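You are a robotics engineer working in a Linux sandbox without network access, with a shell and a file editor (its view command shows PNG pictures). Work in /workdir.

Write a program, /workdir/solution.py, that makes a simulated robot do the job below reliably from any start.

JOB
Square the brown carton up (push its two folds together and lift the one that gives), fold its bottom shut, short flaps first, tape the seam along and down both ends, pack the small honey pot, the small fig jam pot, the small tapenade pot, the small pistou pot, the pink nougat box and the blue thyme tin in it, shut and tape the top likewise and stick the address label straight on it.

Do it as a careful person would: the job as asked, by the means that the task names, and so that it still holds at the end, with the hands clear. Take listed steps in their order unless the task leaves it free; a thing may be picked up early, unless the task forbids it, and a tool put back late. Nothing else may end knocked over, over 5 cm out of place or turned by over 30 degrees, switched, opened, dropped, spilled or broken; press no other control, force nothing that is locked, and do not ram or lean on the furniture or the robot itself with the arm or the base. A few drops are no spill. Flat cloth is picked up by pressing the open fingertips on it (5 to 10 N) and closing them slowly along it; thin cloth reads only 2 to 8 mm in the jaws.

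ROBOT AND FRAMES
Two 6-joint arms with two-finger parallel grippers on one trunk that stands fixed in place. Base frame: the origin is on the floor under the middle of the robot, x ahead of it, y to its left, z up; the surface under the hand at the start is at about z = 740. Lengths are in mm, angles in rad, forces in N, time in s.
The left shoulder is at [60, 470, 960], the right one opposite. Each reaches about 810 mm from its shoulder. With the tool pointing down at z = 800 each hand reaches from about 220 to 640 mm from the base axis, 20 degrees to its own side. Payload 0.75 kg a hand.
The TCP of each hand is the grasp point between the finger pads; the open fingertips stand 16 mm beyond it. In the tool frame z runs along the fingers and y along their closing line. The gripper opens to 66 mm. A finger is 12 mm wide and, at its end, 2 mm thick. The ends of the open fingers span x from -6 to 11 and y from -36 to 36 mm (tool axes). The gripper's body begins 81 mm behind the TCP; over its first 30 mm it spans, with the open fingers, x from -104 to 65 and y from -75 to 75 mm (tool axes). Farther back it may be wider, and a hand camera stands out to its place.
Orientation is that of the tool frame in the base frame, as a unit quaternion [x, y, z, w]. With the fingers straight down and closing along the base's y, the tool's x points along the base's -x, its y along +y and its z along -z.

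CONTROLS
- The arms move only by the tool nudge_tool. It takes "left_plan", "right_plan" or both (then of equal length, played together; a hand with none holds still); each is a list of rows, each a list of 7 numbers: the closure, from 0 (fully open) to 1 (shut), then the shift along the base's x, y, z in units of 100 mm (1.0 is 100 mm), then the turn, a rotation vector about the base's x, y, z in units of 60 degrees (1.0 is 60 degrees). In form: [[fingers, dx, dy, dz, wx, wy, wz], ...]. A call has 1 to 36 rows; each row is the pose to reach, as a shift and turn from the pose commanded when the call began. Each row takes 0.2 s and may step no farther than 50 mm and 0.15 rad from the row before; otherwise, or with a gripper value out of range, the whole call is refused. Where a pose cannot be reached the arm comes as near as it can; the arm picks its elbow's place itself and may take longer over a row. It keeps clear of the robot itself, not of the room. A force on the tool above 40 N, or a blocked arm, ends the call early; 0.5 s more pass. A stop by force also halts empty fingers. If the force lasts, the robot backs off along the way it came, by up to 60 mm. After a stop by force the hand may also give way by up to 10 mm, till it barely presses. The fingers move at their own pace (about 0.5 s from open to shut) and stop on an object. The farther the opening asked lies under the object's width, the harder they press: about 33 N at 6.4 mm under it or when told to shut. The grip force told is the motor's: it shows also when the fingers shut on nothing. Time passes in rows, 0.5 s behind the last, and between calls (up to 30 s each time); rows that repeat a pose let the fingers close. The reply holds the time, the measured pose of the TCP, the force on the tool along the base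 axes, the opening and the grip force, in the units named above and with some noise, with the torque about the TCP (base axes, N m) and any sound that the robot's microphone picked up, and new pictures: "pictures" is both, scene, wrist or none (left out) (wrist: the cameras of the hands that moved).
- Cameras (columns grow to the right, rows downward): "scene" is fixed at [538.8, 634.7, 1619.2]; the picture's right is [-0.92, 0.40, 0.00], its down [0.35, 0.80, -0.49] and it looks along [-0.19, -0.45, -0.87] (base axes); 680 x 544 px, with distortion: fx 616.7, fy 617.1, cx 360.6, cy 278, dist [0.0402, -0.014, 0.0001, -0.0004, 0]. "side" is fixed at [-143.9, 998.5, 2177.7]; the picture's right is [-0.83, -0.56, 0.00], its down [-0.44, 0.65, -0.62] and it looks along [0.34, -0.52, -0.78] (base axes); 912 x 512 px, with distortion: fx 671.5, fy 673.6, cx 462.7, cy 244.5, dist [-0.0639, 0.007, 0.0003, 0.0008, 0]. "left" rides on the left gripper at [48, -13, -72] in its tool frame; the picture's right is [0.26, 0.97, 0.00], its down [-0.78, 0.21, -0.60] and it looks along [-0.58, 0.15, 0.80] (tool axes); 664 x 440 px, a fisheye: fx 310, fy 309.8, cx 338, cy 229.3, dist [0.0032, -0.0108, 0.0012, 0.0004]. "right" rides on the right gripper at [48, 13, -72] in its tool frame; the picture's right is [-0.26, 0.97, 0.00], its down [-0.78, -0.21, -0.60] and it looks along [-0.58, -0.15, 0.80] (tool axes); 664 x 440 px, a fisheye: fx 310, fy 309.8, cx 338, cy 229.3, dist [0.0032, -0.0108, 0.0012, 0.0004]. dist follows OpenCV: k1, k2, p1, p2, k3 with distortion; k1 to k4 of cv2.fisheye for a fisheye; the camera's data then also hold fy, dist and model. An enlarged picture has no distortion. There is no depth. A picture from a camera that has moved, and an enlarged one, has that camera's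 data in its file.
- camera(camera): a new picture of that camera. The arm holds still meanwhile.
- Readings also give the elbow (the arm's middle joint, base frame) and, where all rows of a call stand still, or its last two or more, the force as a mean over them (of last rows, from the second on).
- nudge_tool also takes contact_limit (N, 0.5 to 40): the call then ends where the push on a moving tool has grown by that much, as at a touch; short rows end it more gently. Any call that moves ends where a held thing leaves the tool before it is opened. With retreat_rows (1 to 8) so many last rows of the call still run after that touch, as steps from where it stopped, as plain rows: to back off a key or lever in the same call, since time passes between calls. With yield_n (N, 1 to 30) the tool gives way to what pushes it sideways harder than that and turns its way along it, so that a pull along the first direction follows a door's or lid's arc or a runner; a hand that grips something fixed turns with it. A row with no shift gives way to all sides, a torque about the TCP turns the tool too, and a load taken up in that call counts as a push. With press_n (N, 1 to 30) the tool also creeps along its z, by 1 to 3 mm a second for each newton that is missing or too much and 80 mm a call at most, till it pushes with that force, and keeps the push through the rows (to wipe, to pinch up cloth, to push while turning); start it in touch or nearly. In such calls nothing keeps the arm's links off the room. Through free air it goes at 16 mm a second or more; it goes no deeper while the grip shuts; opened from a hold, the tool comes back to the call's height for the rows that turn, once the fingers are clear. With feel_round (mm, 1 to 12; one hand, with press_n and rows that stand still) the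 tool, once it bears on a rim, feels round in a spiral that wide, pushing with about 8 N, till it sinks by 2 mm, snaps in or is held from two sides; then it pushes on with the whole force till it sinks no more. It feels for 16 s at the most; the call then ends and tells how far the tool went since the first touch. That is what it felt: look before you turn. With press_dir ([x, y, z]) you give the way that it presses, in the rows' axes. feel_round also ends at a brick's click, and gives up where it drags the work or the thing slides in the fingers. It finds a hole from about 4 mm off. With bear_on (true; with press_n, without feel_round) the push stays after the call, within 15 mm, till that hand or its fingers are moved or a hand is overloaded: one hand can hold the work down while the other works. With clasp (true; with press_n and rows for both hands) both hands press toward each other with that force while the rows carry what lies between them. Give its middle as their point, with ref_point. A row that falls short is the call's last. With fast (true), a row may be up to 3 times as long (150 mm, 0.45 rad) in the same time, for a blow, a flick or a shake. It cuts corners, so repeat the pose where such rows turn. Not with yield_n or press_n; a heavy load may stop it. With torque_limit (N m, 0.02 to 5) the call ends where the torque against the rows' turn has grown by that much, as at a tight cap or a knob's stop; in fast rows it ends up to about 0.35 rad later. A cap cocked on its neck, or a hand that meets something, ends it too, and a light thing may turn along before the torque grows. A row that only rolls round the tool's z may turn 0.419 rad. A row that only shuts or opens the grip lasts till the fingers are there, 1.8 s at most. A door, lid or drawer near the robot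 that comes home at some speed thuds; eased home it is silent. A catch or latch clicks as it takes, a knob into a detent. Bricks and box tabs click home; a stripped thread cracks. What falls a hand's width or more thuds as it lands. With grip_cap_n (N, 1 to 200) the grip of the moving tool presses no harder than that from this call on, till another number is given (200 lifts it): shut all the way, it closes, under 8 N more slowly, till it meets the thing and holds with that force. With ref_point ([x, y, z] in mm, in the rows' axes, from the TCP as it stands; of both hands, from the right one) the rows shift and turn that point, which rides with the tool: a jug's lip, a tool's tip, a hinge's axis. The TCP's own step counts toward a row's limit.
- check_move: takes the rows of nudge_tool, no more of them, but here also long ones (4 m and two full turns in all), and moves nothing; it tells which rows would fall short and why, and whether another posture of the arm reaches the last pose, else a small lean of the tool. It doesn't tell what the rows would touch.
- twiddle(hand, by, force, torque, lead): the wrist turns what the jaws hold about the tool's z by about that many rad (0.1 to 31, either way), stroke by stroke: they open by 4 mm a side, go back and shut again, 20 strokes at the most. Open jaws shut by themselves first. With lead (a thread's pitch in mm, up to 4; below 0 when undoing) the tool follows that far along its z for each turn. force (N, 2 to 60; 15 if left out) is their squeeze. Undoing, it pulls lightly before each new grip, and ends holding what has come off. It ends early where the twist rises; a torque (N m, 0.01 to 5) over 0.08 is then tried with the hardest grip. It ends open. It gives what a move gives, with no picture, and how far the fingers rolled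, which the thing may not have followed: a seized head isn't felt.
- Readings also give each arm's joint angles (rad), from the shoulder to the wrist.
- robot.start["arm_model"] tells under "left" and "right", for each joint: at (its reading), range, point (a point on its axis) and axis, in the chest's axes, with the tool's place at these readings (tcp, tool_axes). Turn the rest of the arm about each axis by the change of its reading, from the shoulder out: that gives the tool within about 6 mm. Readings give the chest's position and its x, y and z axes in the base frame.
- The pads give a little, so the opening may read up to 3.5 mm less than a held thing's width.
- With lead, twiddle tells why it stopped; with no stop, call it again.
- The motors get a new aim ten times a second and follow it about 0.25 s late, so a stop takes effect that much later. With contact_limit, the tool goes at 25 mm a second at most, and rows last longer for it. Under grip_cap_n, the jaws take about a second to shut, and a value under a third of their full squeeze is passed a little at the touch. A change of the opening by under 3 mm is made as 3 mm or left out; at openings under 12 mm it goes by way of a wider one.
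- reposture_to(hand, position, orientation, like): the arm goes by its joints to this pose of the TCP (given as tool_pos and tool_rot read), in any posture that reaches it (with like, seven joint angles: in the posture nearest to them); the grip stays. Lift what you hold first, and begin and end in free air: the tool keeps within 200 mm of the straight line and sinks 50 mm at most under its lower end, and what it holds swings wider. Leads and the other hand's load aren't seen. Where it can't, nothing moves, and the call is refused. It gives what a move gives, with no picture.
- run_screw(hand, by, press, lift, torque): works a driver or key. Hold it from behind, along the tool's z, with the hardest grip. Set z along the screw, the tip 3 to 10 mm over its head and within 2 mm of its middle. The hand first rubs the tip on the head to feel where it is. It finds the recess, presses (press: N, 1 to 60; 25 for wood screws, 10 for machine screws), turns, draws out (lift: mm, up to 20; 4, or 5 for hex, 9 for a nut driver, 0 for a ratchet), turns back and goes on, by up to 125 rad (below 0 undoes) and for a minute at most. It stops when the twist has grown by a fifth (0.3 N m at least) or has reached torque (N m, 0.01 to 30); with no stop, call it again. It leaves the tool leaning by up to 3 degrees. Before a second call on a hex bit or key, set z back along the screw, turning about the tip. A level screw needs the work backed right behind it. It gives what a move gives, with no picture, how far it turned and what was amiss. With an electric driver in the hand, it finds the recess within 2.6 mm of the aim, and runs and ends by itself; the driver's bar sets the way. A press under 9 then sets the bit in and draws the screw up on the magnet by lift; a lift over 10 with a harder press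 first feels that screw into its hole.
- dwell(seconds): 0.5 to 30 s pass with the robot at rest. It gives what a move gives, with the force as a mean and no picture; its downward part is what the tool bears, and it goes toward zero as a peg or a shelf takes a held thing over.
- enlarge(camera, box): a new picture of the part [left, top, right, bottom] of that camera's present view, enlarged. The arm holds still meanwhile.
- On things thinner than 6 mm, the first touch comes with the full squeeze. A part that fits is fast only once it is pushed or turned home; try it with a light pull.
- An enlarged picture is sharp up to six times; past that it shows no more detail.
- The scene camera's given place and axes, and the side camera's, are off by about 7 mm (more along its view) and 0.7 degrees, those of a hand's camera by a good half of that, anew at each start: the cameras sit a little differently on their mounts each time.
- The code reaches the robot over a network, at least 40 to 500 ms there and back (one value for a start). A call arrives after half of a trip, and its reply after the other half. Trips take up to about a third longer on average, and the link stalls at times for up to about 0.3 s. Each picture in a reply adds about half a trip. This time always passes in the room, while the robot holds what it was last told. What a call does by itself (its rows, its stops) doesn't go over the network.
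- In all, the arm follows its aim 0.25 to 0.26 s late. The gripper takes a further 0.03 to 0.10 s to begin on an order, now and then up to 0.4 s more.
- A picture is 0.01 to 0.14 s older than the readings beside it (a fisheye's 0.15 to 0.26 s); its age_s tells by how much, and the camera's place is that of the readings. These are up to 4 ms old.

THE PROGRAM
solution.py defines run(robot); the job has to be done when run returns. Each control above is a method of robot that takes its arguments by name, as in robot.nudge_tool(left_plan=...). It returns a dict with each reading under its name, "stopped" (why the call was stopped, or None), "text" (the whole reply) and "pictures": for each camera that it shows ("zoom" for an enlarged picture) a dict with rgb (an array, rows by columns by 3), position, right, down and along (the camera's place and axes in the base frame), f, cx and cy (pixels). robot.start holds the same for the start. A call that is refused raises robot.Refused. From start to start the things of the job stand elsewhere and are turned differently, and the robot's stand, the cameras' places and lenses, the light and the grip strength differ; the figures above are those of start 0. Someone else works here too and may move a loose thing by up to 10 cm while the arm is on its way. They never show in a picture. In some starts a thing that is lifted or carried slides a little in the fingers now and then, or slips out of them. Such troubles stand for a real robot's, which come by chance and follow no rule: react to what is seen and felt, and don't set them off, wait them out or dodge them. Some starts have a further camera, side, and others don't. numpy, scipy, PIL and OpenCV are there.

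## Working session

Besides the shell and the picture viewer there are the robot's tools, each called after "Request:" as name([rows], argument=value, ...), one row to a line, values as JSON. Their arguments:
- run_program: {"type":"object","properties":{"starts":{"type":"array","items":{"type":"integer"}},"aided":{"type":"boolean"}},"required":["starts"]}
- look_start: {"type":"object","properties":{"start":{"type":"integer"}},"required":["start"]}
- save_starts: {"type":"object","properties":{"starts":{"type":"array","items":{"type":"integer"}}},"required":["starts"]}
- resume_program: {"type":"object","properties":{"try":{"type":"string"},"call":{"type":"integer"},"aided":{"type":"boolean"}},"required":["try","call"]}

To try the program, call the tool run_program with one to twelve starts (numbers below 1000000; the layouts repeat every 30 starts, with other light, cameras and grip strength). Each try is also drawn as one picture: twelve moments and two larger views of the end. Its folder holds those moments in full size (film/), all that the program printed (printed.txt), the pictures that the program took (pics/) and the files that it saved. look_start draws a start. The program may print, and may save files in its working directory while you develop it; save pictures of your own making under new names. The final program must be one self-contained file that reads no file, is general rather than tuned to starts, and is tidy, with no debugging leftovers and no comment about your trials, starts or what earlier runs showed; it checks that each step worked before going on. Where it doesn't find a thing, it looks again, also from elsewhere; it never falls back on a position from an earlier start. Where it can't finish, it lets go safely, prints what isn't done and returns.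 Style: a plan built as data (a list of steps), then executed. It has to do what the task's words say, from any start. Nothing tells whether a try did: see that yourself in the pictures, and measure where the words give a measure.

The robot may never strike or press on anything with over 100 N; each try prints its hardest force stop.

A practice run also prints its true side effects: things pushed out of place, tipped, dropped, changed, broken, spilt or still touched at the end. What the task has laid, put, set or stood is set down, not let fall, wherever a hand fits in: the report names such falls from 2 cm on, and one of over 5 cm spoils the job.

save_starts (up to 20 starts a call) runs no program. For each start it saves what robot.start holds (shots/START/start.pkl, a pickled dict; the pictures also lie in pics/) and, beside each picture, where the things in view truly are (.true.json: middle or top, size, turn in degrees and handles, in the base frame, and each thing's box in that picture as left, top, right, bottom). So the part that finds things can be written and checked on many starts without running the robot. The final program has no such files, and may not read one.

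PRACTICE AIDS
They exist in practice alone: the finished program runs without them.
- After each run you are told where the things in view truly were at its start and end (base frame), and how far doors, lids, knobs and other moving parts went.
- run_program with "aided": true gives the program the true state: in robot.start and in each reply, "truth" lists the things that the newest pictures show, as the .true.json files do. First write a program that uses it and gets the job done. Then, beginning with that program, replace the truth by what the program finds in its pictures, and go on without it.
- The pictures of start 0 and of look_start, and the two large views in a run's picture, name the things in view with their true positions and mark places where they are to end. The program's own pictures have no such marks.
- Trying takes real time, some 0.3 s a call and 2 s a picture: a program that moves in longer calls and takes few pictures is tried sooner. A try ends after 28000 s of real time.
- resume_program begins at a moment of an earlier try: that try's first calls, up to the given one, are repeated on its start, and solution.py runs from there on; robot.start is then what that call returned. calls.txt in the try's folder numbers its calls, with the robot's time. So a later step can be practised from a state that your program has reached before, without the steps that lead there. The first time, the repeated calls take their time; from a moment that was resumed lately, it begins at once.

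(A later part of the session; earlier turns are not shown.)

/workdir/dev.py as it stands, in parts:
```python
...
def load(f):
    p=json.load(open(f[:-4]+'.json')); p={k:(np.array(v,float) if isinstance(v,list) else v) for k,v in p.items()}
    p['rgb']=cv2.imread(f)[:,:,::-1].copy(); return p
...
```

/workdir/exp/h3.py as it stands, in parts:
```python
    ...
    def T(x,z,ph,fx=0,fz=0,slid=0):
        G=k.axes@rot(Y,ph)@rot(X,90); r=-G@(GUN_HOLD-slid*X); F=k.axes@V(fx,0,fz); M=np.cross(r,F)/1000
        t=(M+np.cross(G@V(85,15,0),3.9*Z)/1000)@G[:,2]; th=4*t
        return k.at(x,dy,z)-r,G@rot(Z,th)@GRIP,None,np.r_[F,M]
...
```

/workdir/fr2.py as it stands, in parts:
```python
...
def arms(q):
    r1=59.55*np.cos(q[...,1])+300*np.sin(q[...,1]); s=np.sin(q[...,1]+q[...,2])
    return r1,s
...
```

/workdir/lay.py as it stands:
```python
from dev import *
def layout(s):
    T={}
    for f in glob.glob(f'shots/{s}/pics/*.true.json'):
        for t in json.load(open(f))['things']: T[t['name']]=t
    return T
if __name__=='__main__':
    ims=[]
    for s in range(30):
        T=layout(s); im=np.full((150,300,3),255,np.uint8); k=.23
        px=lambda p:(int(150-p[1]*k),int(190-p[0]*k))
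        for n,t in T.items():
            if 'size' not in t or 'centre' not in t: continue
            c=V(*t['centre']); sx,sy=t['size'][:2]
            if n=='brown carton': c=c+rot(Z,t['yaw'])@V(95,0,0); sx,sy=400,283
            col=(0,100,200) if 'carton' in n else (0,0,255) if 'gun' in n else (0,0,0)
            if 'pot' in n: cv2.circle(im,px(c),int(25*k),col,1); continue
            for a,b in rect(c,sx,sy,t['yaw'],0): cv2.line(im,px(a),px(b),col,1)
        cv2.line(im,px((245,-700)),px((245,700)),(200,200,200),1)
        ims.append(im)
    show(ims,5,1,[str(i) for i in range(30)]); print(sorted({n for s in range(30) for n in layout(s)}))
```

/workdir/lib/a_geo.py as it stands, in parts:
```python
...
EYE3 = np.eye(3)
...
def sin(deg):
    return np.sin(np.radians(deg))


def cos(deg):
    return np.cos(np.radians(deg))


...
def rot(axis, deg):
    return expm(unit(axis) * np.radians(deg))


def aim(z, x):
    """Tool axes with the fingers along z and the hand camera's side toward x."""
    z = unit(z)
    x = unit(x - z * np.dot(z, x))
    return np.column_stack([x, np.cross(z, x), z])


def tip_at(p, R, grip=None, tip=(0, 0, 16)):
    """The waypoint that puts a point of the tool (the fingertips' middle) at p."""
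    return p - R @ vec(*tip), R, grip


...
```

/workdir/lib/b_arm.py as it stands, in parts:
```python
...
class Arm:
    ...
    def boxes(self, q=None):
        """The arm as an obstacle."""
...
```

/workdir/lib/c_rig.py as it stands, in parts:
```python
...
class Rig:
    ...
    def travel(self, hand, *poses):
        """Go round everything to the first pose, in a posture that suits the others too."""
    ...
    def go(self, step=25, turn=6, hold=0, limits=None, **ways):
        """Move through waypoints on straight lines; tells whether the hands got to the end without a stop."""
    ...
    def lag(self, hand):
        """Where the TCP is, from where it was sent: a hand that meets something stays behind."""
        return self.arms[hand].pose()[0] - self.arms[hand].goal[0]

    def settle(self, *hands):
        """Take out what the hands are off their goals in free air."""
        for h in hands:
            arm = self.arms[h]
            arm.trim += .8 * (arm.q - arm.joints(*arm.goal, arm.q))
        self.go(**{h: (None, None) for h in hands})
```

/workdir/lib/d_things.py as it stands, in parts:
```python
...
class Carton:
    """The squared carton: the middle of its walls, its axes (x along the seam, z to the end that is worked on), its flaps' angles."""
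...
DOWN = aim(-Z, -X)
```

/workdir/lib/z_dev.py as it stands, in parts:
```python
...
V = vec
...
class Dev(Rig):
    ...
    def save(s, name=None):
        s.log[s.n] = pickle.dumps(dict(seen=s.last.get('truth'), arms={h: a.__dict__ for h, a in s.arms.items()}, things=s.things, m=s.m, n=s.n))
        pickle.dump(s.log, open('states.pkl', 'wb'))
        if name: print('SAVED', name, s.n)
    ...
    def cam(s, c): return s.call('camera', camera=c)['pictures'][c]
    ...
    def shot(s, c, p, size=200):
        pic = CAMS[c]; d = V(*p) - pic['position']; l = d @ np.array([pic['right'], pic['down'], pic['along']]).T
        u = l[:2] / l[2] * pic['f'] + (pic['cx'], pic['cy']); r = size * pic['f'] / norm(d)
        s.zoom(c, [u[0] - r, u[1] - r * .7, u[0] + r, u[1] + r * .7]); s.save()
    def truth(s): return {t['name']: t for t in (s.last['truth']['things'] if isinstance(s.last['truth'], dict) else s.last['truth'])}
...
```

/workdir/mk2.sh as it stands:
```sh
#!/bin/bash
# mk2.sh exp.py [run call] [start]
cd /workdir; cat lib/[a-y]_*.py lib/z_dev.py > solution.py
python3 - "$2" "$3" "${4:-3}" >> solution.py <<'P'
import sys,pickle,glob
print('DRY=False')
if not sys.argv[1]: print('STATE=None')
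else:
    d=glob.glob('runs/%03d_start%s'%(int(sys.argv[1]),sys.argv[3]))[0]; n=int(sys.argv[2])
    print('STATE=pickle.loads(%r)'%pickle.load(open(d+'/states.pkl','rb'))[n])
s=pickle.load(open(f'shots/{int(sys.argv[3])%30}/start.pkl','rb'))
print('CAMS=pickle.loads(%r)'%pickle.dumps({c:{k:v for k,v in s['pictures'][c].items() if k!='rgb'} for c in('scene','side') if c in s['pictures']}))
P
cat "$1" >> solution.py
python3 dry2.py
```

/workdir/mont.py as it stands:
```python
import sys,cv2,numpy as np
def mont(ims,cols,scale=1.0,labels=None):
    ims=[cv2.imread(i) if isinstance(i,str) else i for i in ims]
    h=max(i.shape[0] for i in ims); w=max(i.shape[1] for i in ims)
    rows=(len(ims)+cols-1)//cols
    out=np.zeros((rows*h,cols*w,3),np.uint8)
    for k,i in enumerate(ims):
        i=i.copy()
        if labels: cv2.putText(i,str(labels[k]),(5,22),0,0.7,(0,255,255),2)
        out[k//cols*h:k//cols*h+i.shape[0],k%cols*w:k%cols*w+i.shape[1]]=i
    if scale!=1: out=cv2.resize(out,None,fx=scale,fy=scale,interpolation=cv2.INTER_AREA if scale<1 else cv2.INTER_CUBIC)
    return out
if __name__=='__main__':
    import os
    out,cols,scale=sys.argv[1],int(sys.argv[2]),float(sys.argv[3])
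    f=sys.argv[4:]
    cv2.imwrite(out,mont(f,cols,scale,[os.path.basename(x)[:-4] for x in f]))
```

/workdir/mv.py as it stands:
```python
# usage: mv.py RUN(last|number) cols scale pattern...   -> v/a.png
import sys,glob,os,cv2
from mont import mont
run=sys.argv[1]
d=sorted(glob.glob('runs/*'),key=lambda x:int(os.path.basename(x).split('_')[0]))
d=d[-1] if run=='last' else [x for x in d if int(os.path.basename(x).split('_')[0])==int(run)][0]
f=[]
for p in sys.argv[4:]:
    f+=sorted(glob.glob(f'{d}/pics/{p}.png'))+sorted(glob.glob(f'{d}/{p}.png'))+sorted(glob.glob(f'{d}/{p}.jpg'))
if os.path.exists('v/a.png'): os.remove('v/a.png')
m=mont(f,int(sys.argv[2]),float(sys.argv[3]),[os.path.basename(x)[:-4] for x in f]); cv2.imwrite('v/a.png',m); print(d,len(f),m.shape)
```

View /workdir/v/a.png

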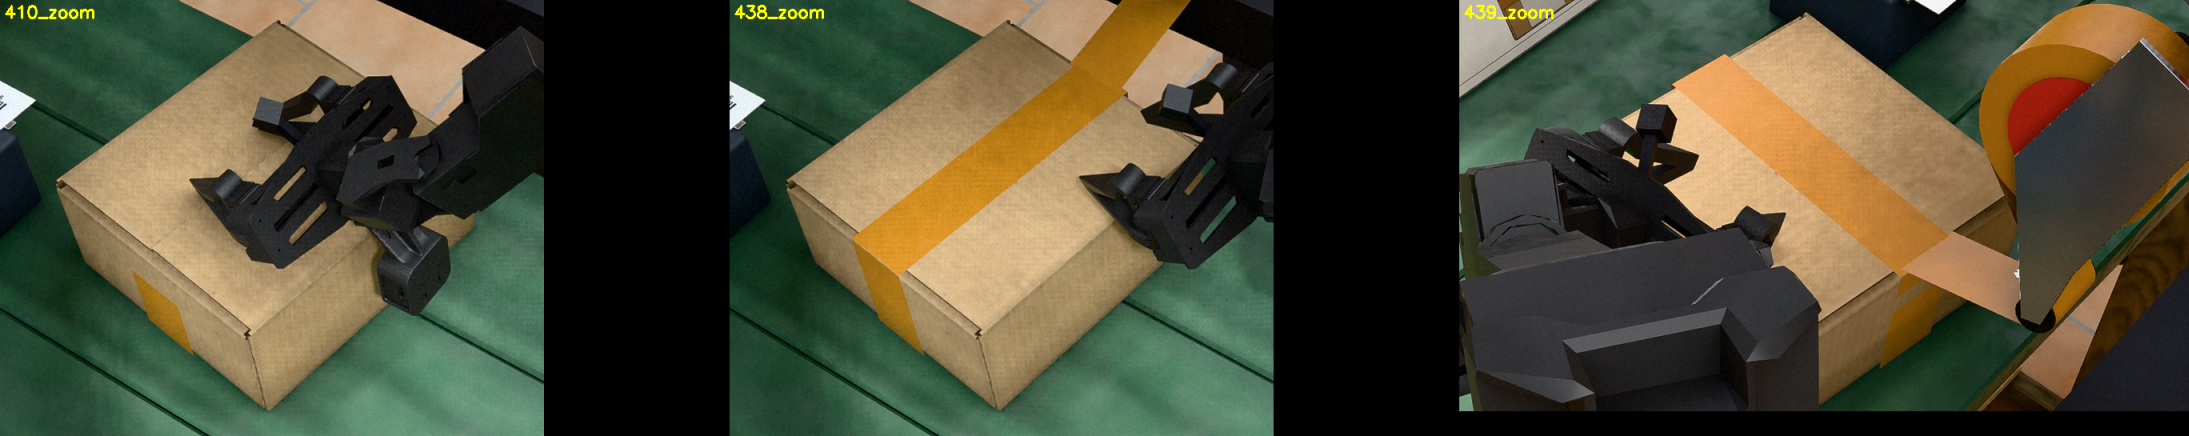

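```bash
cd /workdir && python3 -c "
import pickle
L=pickle.load(open('runs/058_start3/states.pkl','rb'))
print(sorted(L))
S=pickle.loads(L[370]); T=S['seen']; T=T['things'] if isinstance(T,dict) else T
for t in T: print({k:v for k,v in t.items() if k not in('box',)})
" | cut -c1-330; python3 - <<'E'
import cv2
a=cv2.imread('/workdir/runs/058_start3/pics/439_zoom.png'); print(a.shape)
cv2.imwrite('/workdir/v/a.png',cv2.resize(a[200:,420:],None,fx=2,fy=2,interpolation=cv2.INTER_CUBIC))
E
```

```text
[300, 301, 304, 305, 306, 307, 308, 309, 310, 313, 314, 315, 316, 317, 318, 319, 323, 324, 326, 327, 328, 329, 330, 331, 332, 333, 334, 335, 336, 337, 338, 339, 340, 341, 342, 343, 344, 345, 346, 347, 348, 349, 350, 351, 352, 353, 354, 355, 356, 357, 358, 359, 360, 361, 362, 363, 364, 366, 367, 368, 369, 370]
{'name': 'brown carton', 'centre': [419.0, 72.0, 787.0], 'size': [210.0, 91.0, 4.0], 'yaw': -8.0, 'tilt': 90, 'foot_top_z': [742.0, 833.0]}
{'name': 'small honey pot', 'centre': [470.0, -69.0, 768.0], 'size': [49.0, 49.0, 42.0], 'yaw': 11.0, 'tilt': 0, 'foot_top_z': [747.0, 789.0]}
{'name': 'brown carton inside', 'top': [405.0, -24.0, 748.0], 'size': [198.0, 178.0], 'yaw': -8.0}
{'name': 'small fig jam pot', 'centre': [477.0, -3.0, 768.0], 'size': [49.0, 49.0, 42.0], 'yaw': 151.0, 'tilt': 0, 'foot_top_z': [747.0, 789.0]}
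{'name': 'small tapenade pot', 'centre': [409.0, -62.0, 768.0], 'size': [49.0, 49.0, 42.0], 'yaw': -172.0, 'tilt': 0, 'foot_top_z': [747.0, 789.0]}
{'name': 'small pistou pot', 'centre': [425.0, 9.0, 768.0], 'size': [49.0, 49.0, 42.0], 'yaw': 172.0, 'tilt': 0, 'foot_top_z': [747.0, 789.0]}
{'name': 'pink nougat box', 'centre': [339.0, -49.0, 761.0], 'size': [40.0, 70.0, 28.0], 'yaw': -102.0, 'tilt': 0, 'foot_top_z': [747.0, 775.0]}
{'name': 'blue thyme tin', 'centre': [352.0, 10.0, 764.0], 'size': [45.0, 62.0, 34.0], 'yaw': 79.0, 'tilt': 0, 'foot_top_z': [747.0, 781.0]}
{'name': 'address label', 'centre': [492.0, -265.0, 815.0], 'size': [92.0, 110.0, 0.0], 'yaw': -90.0, 'tilt': 0, 'foot_top_z': [814.0, 816.0]}
{'name': 'brown carton front top flap', 'centre': [412.0, 24.0, 833.0], 'handles': [[406.0, -16.0, 833.0]], 'moves': 'turns', 'axis': [0.99, -0.14, 0.0], 'pivot': [419.0, 72.0, 833.0], 'now': 90.2, 'shut_open': [90.0, 0.0]}
{'name': 'red tape gun', 'centre': [427.0, -398.0, 769.0], 'size': [307.0, 125.0, 58.0], 'yaw': 0.0, 'tilt': 0, 'foot_top_z': [740.0, 798.0], 'handles': [[333.0, -415.0, 769.0]]}
{'name': 'brown carton left top flap', 'centre': [347.0, -16.0, 829.0], 'handles': [[386.0, -22.0, 829.0]], 'moves': 'turns', 'axis': [0.14, 0.99, 0.0], 'pivot': [299.0, -10.0, 829.0], 'now': 90.0, 'shut_open': [90.0, 0.0]}
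{'name': 'brown carton right top flap', 'centre': [463.0, -33.0, 829.0], 'handles': [[424.0, -27.0, 829.0]], 'moves': 'turns', 'axis': [-0.14, -0.99, 0.0], 'pivot': [511.0, -39.0, 829.0], 'now': 90.0, 'shut_open': [90.0, 0.0]}
{'name': 'brown carton front bottom flap', 'centre': [412.0, 24.0, 742.0], 'handles': [[373.0, -11.0, 742.0]], 'moves': 'turns', 'axis': [-0.99, 0.14, 0.0], 'pivot': [419.0, 72.0, 742.0], 'now': 90.0, 'shut_open': [90.0, 0.0]}
{'name': 'brown carton left wall', 'centre': [299.0, -10.0, 787.0], 'moves': 'turns', 'axis': [0.0, 0.0, -1.0], 'pivot': [288.0, -104.0, 787.0], 'now': 89.9, 'shut_open': [90.0, 0.0]}
{'name': 'brown carton back top flap', 'centre': [398.0, -73.0, 833.0], 'handles': [[404.0, -33.0, 833.0]], 'moves': 'turns', 'axis': [-0.99, 0.14, 0.0], 'pivot': [392.0, -120.0, 833.0], 'now': 90.2, 'shut_open': [90.0, 0.0]}
(514, 912, 3)
```

View /workdir/v/a.png

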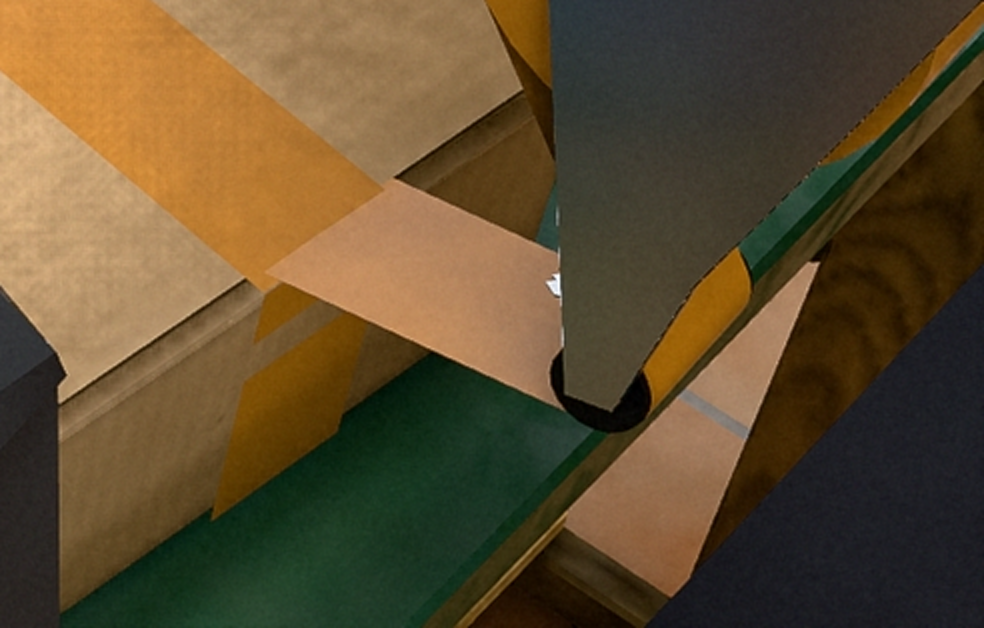

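```bash
cd /workdir && python3 mv.py 58 2 1 'film/10*' 'film/11*'
```

```text
runs/058_start3 2 (400, 1280, 3)
```

View /workdir/v/a.png

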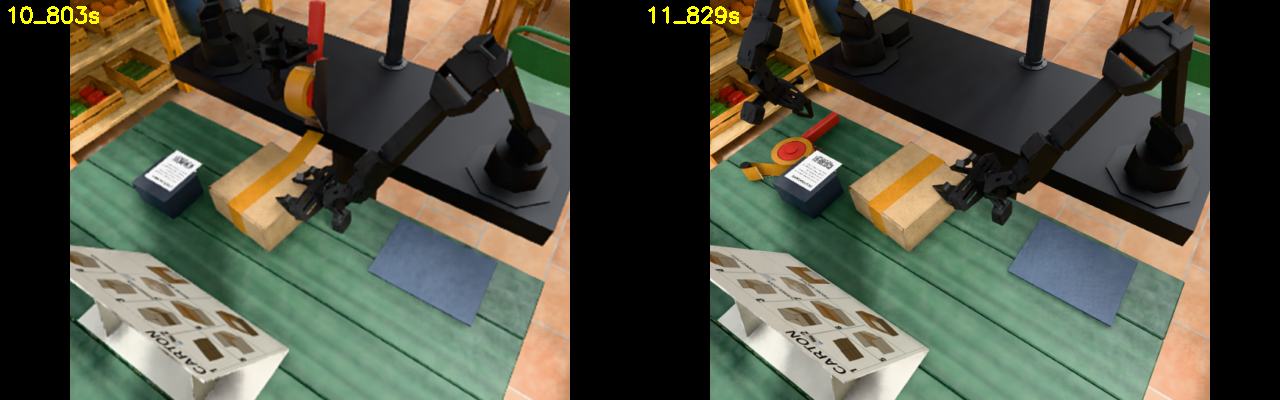

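```bash
cd /workdir && cat > exp/e32.py <<'E'
def run(robot):
    g=Dev(robot)
    g.shot('scene',(480,-265,815),90); g.shot('side',(480,-265,815),90); g.shot('side',(760,100,900),260)
    R=aim(cos(35)*X-sin(35)*Z,Y)
    g.travel('right',tip_at(V(380,-265,850),R)); g.cam('right')
E
./mk2.sh exp/e32.py 58 370; python3 -c "
from lay import layout
for s in range(30):
    L=layout(s); 
    print(s,[(n[:9],[round(x) for x in t.get('centre',t.get('top'))],round(t.get('yaw',0))) for n,t in L.items() if n in('brown carton','address label','red tape gun') or 'feeder' in n], L['brown carton']['size'], L['address label']['size'] if 'address label' in L else '')
" | cut -c1-230
```

```text
dry ok, 6 s
travel right 2 legs 0.2s [[55, 11, 144, 78, -46, 59], [55, 11, 144, 78, -46, 59]]
0 [('brown car', [409, 116, 742], -98), ('address l', [486, -254, 815], -89)] [210.0, 91.0, 4.0] [92.0, 110.0, 0.0]
1 [('brown car', [405, 110, 742], -94), ('address l', [487, -258, 815], -93)] [210.0, 91.0, 4.0] [92.0, 110.0, 0.0]
2 [('brown car', [457, 126, 742], -86), ('address l', [564, -255, 815], -95)] [210.0, 91.0, 4.0] [92.0, 110.0, 0.0]
3 [('brown car', [440, 125, 742], -90), ('address l', [492, -265, 815], -90)] [210.0, 91.0, 4.0] [92.0, 110.0, 0.0]
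4 [('brown car', [483, 119, 742], -99), ('address l', [521, -252, 815], -97)] [210.0, 91.0, 4.0] [92.0, 110.0, 0.0]
5 [('brown car', [437, 124, 742], -67), ('address l', [542, -265, 815], -90)] [210.0, 91.0, 4.0] [92.0, 110.0, 0.0]
6 [('brown car', [490, 125, 742], -90), ('address l', [542, -265, 815], -90)] [210.0, 91.0, 4.0] [92.0, 110.0, 0.0]
7 [('brown car', [390, 75, 742], -90), ('address l', [442, -315, 815], -90)] [210.0, 91.0, 4.0] [92.0, 110.0, 0.0]
8 [('brown car', [490, 125, 742], -90), ('address l', [542, -265, 815], -90)] [210.0, 91.0, 4.0] [92.0, 110.0, 0.0]
9 [('brown car', [367, 104, 742], -80), ('address l', [470, -263, 815], -91)] [210.0, 91.0, 4.0] [92.0, 110.0, 0.0]
10 [('brown car', [381, 119, 742], -99), ('address l', [440, -253, 815], -88)] [210.0, 91.0, 4.0] [92.0, 110.0, 0.0]
11 [('brown car', [445, 127, 742], -85), ('address l', [552, -251, 815], -88)] [210.0, 91.0, 4.0] [92.0, 110.0, 0.0]
12 [('brown car', [407, 124, 742], -80), ('address l', [446, -258, 815], -87)] [210.0, 91.0, 4.0] [92.0, 110.0, 0.0]
13 [('brown car', [440, 125, 742], -90), ('address l', [492, -265, 815], -90)] [210.0, 91.0, 4.0] [92.0, 110.0, 0.0]
14 [('brown car', [440, 125, 742], -90), ('address l', [492, -265, 815], -90)] [210.0, 91.0, 4.0] [92.0, 110.0, 0.0]
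15 [('brown car', [433, 112, 742], -98), ('address l', [492, -265, 815], -90)] [210.0, 91.0, 4.0] [92.0, 110.0, 0.0]
16 [('brown car', [357, 73, 742], -86), ('address l', [431, -306, 815], -84)] [210.0, 91.0, 4.0] [92.0, 110.0, 0.0]
17 [('brown car', [451, 89, 742], -99), ('address l', [573, -302, 815], -86)] [210.0, 91.0, 4.0] [92.0, 110.0, 0.0]
18 [('brown car', [434, 68, 742], -80), ('address l', [457, -307, 815], -86)] [210.0, 91.0, 4.0] [92.0, 110.0, 0.0]
19 [('brown car', [421, 94, 742], -81), ('address l', [498, -314, 815], -90)] [210.0, 91.0, 4.0] [92.0, 110.0, 0.0]
20 [('brown car', [397, 91, 742], -82), ('address l', [519, -304, 815], -85)] [210.0, 91.0, 4.0] [92.0, 110.0, 0.0]
21 [('brown car', [431, 132, 742], -97), ('address l', [482, -257, 815], -91)] [210.0, 91.0, 4.0] [92.0, 110.0, 0.0]
22 [('brown car', [451, 119, 742], -99), ('address l', [518, -257, 815], -91)] [210.0, 91.0, 4.0] [92.0, 110.0, 0.0]
23 [('brown car', [440, 125, 742], -90), ('address l', [492, -265, 815], -90)] [210.0, 91.0, 4.0] [92.0, 110.0, 0.0]
24 [('brown car', [403, 68, 742], -86), ('address l', [451, -292, 815], -103)] [210.0, 91.0, 4.0] [92.0, 110.0, 0.0]
25 [('brown car', [408, 107, 742], -75), ('address l', [509, -304, 815], -92)] [210.0, 91.0, 4.0] [92.0, 110.0, 0.0]
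26 [('brown car', [391, 127, 742], -91), ('address l', [487, -255, 815], -88)] [210.0, 91.0, 4.0] [92.0, 110.0, 0.0]
27 [('brown car', [398, 152, 742], -67), ('address l', [492, -265, 815], -90)] [210.0, 91.0, 4.0] [92.0, 110.0, 0.0]
28 [('brown car', [350, 33, 742], -63), ('address l', [467, -308, 815], -83)] [210.0, 91.0, 4.0] [92.0, 110.0, 0.0]
29 [('brown car', [394, 66, 742], -84), ('address l', [517, -300, 815], -92)] [210.0, 91.0, 4.0] [92.0, 110.0, 0.0]
```

Request:
resume_program(try="058_start3", call=370, aided=true)

```text
start 3: the program ran to its end; ended at 836 s after 6 calls; force stops 0; side effects: none; picture: runs/059_start3/film.png
truly, at the start (base frame, mm): brown carton middle [440.0, 125.0, 742.0], turned -90.0 degrees; small honey pot middle [395.0, 328.0, 769.0], turned -179.0 degrees; brown carton inside top [400.0, 125.0, 838.0], turned -90.0 degrees; small fig jam pot middle [307.0, 326.0, 769.0], turned -179.0 degrees; small tapenade pot middle [393.0, 410.0, 769.0], turned -179.0 degrees; small pistou pot middle [305.0, 408.0, 769.0], turned -179.0 degrees; pink nougat box middle [392.0, 492.0, 762.0], turned -179.0 degrees; blue thyme tin middle [304.0, 490.0, 765.0], turned -179.0 degrees; address label middle [492.0, -265.0, 815.0], turned -90.0 degrees; brown carton back bottom flap middle [346.0, -65.0, 752.0], turned to 0.0 degrees (shut 90.0, open 0.0); brown carton back wall middle [440.0, -65.0, 752.0], turned to 178.0 degrees (shut 90.0, open 0.0); brown carton left bottom flap middle [350.0, 135.0, 749.0], turned to 0.0 degrees (shut 90.0, open 0.0); brown carton front bottom flap middle [346.0, 125.0, 742.0], turned to 0.0 degrees (shut 90.0, open 0.0); brown carton left wall middle [440.0, 135.0, 749.0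], turned to 2.0 degrees (shut 90.0, open 0.0); preserves board middle [349.0, 409.0, 744.0], turned -179.0 degrees; brown carton back top flap middle [534.0, -65.0, 752.0], turned to 0.0 degrees (shut 90.0, open 0.0)
truly, at the end (base frame, mm): brown carton middle [419.0, 72.0, 787.0], turned -8.0 degrees; brown carton inside top [405.0, -24.0, 748.0], turned -8.0 degrees; small tapenade pot middle [409.0, -62.0, 768.0], turned -172.0 degrees; small pistou pot middle [425.0, 9.0, 768.0], turned 172.0 degrees; pink nougat box middle [339.0, -49.0, 761.0], turned -102.0 degrees; blue thyme tin middle [352.0, 10.0, 764.0], turned 79.0 degrees; address label middle [492.0, -265.0, 815.0], turned -90.0 degrees; brown carton front top flap middle [412.0, 24.0, 833.0], turned to 90.2 degrees (shut 90.0, open 0.0); brown carton left top flap middle [347.0, -16.0, 829.0], turned to 90.0 degrees (shut 90.0, open 0.0); brown carton right top flap middle [463.0, -33.0, 829.0], turned to 90.0 degrees (shut 90.0, open 0.0); brown carton back wall middle [392.0, -120.0, 787.0], turned to 90.1 degrees (shut 90.0, open 0.0); brown carton front bottom flap middle [412.0, 24.0, 742.0], turned to 90.0 degrees (shut 90.0, open 0.0); brown carton left wall middle [299.0, -10.0, 787.0], turned to 89.9 degrees (shut 90.0, open 0.0); brown carton back top flap middle [398.0, -73.0, 833.0], turned to 90.2 degrees (shut 90.0, open 0.0); label feeder middle [520.0, -265.0, 777.0], turned -90.0 degrees; red tape gun middle [427.0, -398.0, 769.0], turned 0.0 degrees
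truly, parts that move: brown carton back bottom flap turns from 90 (shut) to 0 (open) degrees: 0 at the start, 0 to 90 on the way, 90 at the end; brown carton back wall turns from 90 (shut) to 0 (open) degrees: 178 at the start, 90 to 178 on the way, 90.1 at the end; brown carton left bottom flap turns from 90 (shut) to 0 (open) degrees: 0 at the start, 0 to 89.8 on the way, 89.8 at the end; brown carton front bottom flap turns from 90 (shut) to 0 (open) degrees: 0 at the start, 0 to 90 on the way, 90 at the end; brown carton left wall turns from 90 (shut) to 0 (open) degrees: 2 at the start, 2 to 90 on the way, 89.9 at the end; brown carton back top flap turns from 90 (shut) to 0 (open) degrees: 0 at the start, -1.4 to 90.3 on the way, 90.2 at the end; brown carton left top flap turns from 90 (shut) to 0 (open) degrees: 57.4 at the start, 57.4 to 93.4 on the way, 90 at the end; brown carton right top flap turns from 90 (shut) to 0 (open) degrees: 57.2 at the start, 57.2 to 93 on the way, 90 at the end
```

```bash
cd /workdir && python3 mv.py 59 2 0.9 '*'
```

```text
runs/059_start3 5 (2700, 2304, 3)
```

View /workdir/v/a.png

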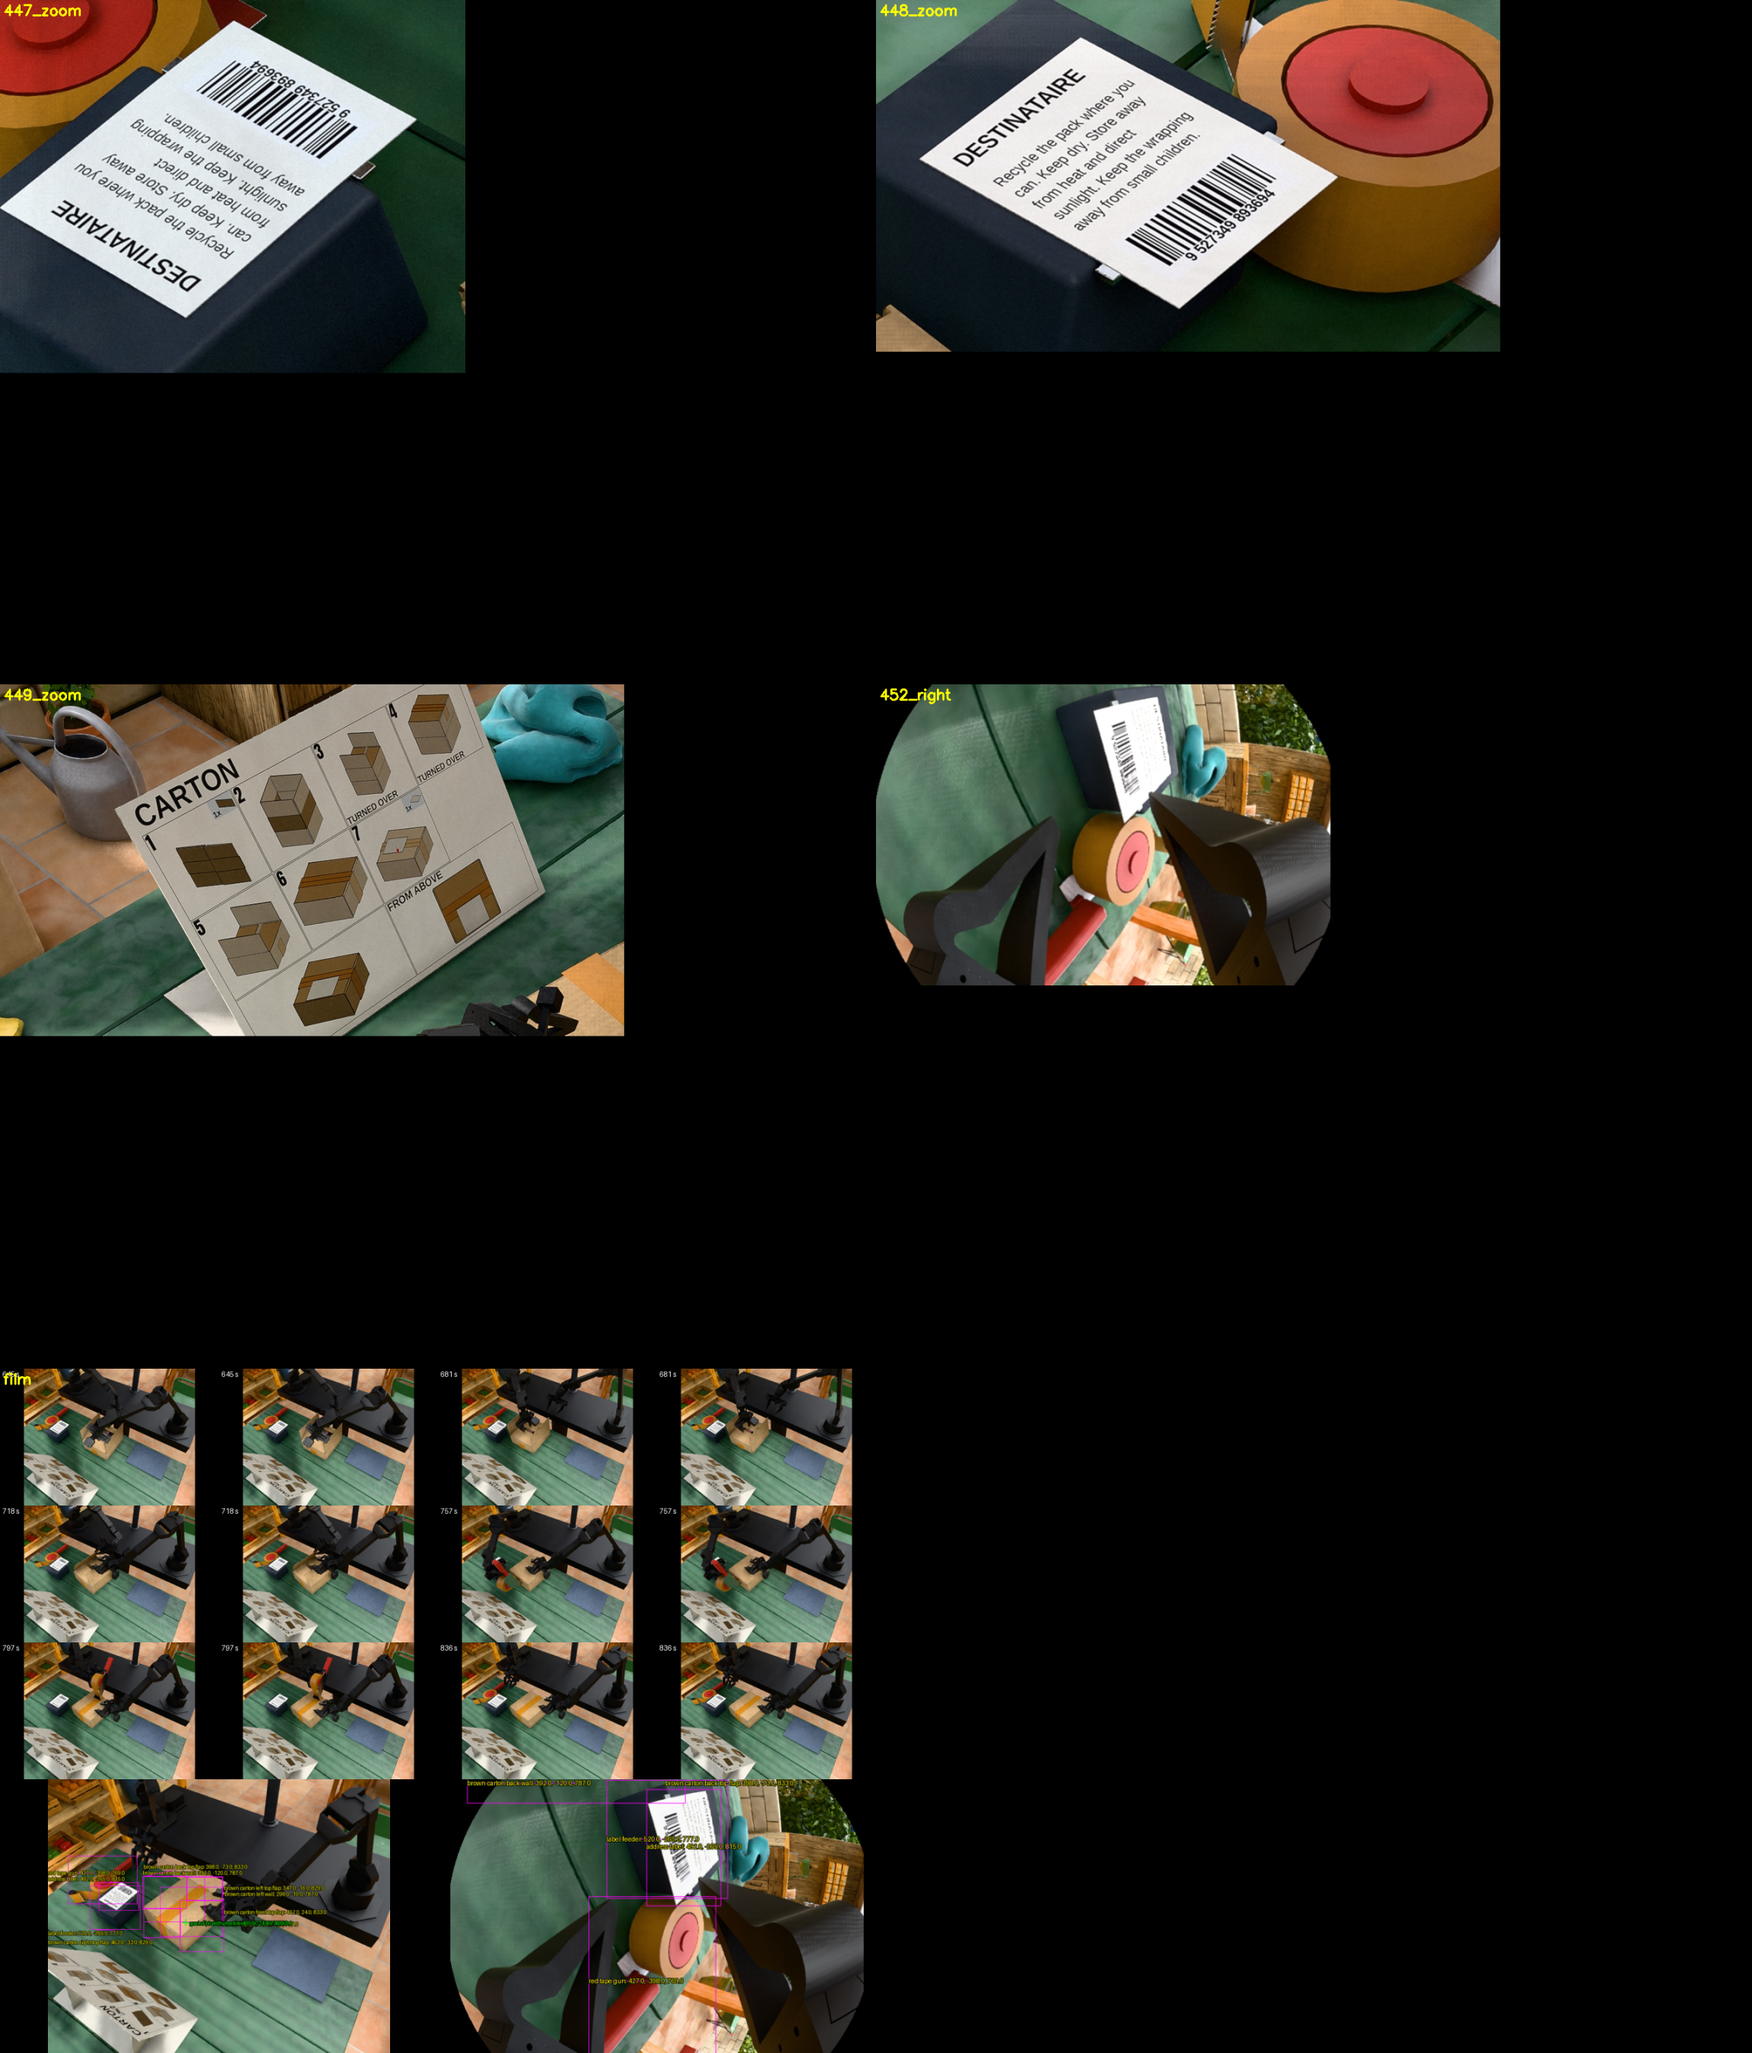

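```bash
cd /workdir && python3 - <<'E'
import cv2,numpy as np
a=cv2.imread('runs/059_start3/pics/449_zoom.png'); print(a.shape)
s=912/630
src=np.float32([[120,817-691],[478,660-691],[550,898-691],[262,1075-691]])*s
H=cv2.getPerspectiveTransform(src,np.float32([[0,0],[1000,0],[1000,750],[0,750]]))
cv2.imwrite('v/a.png',cv2.warpPerspective(a,H,(1000,750),flags=cv2.INTER_CUBIC))
E
```

```text
(514, 912, 3)
```

View /workdir/v/a.png

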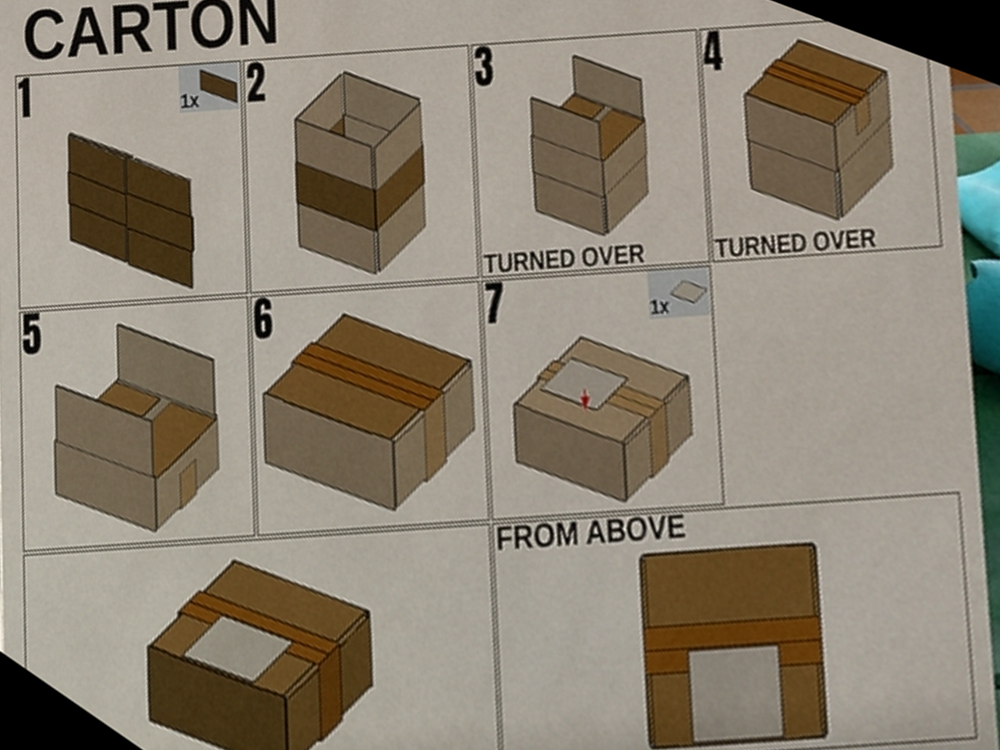

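```bash
cd /workdir
cat > exp/e32.py <<'E'
def run(robot):
    g=Dev(robot); k=Carton(V(405,-24,787),rot(Z,-8),(90,90,90,90),90); g.things['carton']=k.boxes()
    def lab(tag):
        t=g.truth().get('address label'); print(tag,g.n,t and {k:v for k,v in t.items() if k!='name'},g.arms['right'].gap,g.lag('right'),g.lag('left'))
    g.travel('left',tip_at(V(380,200,960),DOWN))
    Rt=lambda t,A=EYE3:A@aim(cos(t)*X-sin(t)*Z,Y)
    p0=V(437+13,-265,815); W=lambda p,t,grip=None,A=EYE3:tip_at(p,Rt(t,A),grip,(3.5,0,16))
    g.go(right=(None,None,.6)); g.travel('right',W(p0-50*X+10*Z,15),W(p0,15)); g.go(right=W(p0-25*X+3*Z,15)); g.settle('right')
    g.go(right=W(p0,15),step=8); g.cam('right'); g.go(right=(None,None,1),hold=3); lab('pinched'); g.cam('right'); g.save('pinched')
    g.go(right=[W(p0+V(-4,0,8),10),W(p0+V(-15,0,30),5)],step=5); lab('up'); g.shot('scene',p0,100)
    g.go(right=[W(p0+V(-40,0,90),5)],step=10); lab('free'); g.shot('scene',p0+V(0,0,60),130); g.cam('right'); g.save('free')
E
./mk2.sh exp/e32.py 58 370
```

```text
dry ok, 19 s
travel left 1 legs 0.0s [[39, 14, 88, 1, 80, 31], [39, 14, 88, 1, 80, 31]]
travel right 2 legs 0.2s [[57, 32, 143, -120, 71, -94], [48, 35, 136, -128, 68, -96]]
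near 377 right {'feeder0': -10}
near 379 right {'feeder0': -6}
near 381 right {'feeder0': -2}
```

Request:
resume_program(try="058_start3", call=370, aided=true)

```text
start 3: the program ran to its end; ended at 851 s after 15 calls; force stops 0; side effects: pc label is still touched; picture: runs/060_start3/film.png
truly, at the start (base frame, mm): brown carton middle [440.0, 125.0, 742.0], turned -90.0 degrees; small honey pot middle [395.0, 328.0, 769.0], turned -179.0 degrees; brown carton inside top [400.0, 125.0, 838.0], turned -90.0 degrees; small fig jam pot middle [307.0, 326.0, 769.0], turned -179.0 degrees; small tapenade pot middle [393.0, 410.0, 769.0], turned -179.0 degrees; small pistou pot middle [305.0, 408.0, 769.0], turned -179.0 degrees; pink nougat box middle [392.0, 492.0, 762.0], turned -179.0 degrees; blue thyme tin middle [304.0, 490.0, 765.0], turned -179.0 degrees; address label middle [492.0, -265.0, 815.0], turned -90.0 degrees; brown carton back bottom flap middle [346.0, -65.0, 752.0], turned to 0.0 degrees (shut 90.0, open 0.0); brown carton back wall middle [440.0, -65.0, 752.0], turned to 178.0 degrees (shut 90.0, open 0.0); brown carton left bottom flap middle [350.0, 135.0, 749.0], turned to 0.0 degrees (shut 90.0, open 0.0); brown carton front bottom flap middle [346.0, 125.0, 742.0], turned to 0.0 degrees (shut 90.0, open 0.0); brown carton left wall middle [440.0, 135.0, 749.0], turned to 2.0 degrees (shut 90.0, open 0.0); preserves board middle [349.0, 409.0, 744.0], turned -179.0 degrees; brown carton back top flap middle [534.0, -65.0, 752.0], turned to 0.0 degrees (shut 90.0, open 0.0)
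truly, at the end (base frame, mm): brown carton middle [419.0, 72.0, 787.0], turned -8.0 degrees; address label middle [449.0, -265.0, 892.0], turned -90.0 degrees; label feeder middle [520.0, -265.0, 777.0], turned -90.0 degrees; brown carton back wall middle [392.0, -120.0, 787.0], turned to 90.1 degrees (shut 90.0, open 0.0); red tape gun middle [427.0, -398.0, 769.0], turned 0.0 degrees; brown carton back top flap middle [398.0, -73.0, 833.0], turned to 90.2 degrees (shut 90.0, open 0.0); brown carton front top flap middle [412.0, 24.0, 833.0], turned to 90.2 degrees (shut 90.0, open 0.0); brown carton right top flap middle [463.0, -33.0, 829.0], turned to 90.0 degrees (shut 90.0, open 0.0); brown carton left top flap middle [347.0, -16.0, 829.0], turned to 90.0 degrees (shut 90.0, open 0.0); brown carton right wall middle [511.0, -39.0, 787.0], turned to 89.9 degrees (shut 90.0, open 0.0); brown carton left wall middle [299.0, -10.0, 787.0], turned to 89.9 degrees (shut 90.0, open 0.0); preserves board middle [349.0, 409.0, 744.0], turned -179.0 degrees
truly, parts that move: brown carton back bottom flap turns from 90 (shut) to 0 (open) degrees: 0 at the start, 0 to 0 on the way, 0 at the end; brown carton back wall turns from 90 (shut) to 0 (open) degrees: 178 at the start, 90.1 to 178 on the way, 90.1 at the end; brown carton left bottom flap turns from 90 (shut) to 0 (open) degrees: 0 at the start, 0 to 0 on the way, 0 at the end; brown carton front bottom flap turns from 90 (shut) to 0 (open) degrees: 0 at the start, 0 to 0 on the way, 0 at the end; brown carton left wall turns from 90 (shut) to 0 (open) degrees: 2 at the start, 2 to 89.9 on the way, 89.9 at the end; brown carton back top flap turns from 90 (shut) to 0 (open) degrees: 0 at the start, 0 to 90.2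 on the way, 90.2 at the end; brown carton front top flap turns from 90 (shut) to 0 (open) degrees: 90.2 at the start, 90.2 to 90.2 on the way, 90.2 at the end; brown carton left top flap turns from 90 (shut) to 0 (open) degrees: 90 at the start, 90 to 90 on the way, 90 at the end
pinched 379 {'centre': [492.0, -265.0, 819.0], 'size': [92.0, 110.0, 0.0], 'yaw': -90.0, 'tilt': 0, 'foot_top_z': [815.0, 824.0]} 0.0 [2.  0.1 3.1] [ 0.7  1.1 -2.7]
SAVED pinched 380
up 381 {'centre': [474.0, -263.0, 832.0], 'size': [92.0, 110.0, 0.0], 'yaw': -90.0, 'tilt': 20, 'foot_top_z': [816.0, 848.0]} 0.0 [ 1.3  2.  -0.2] [ 0.8  0.9 -2.2]
free 383 {'centre': [450.0, -265.0, 892.0], 'size': [92.0, 110.0, 0.0], 'yaw': -90.0, 'tilt': 20, 'foot_top_z': [876.0, 907.0]} 0.0 [2.  1.1 0.2] [ 0.9  0.8 -1.7]
SAVED free 385
```

```bash
cd /workdir && python3 mv.py 60 3 0.7 '[0-9]*'
```

```text
runs/060_start3 5 (763, 1428, 3)
```

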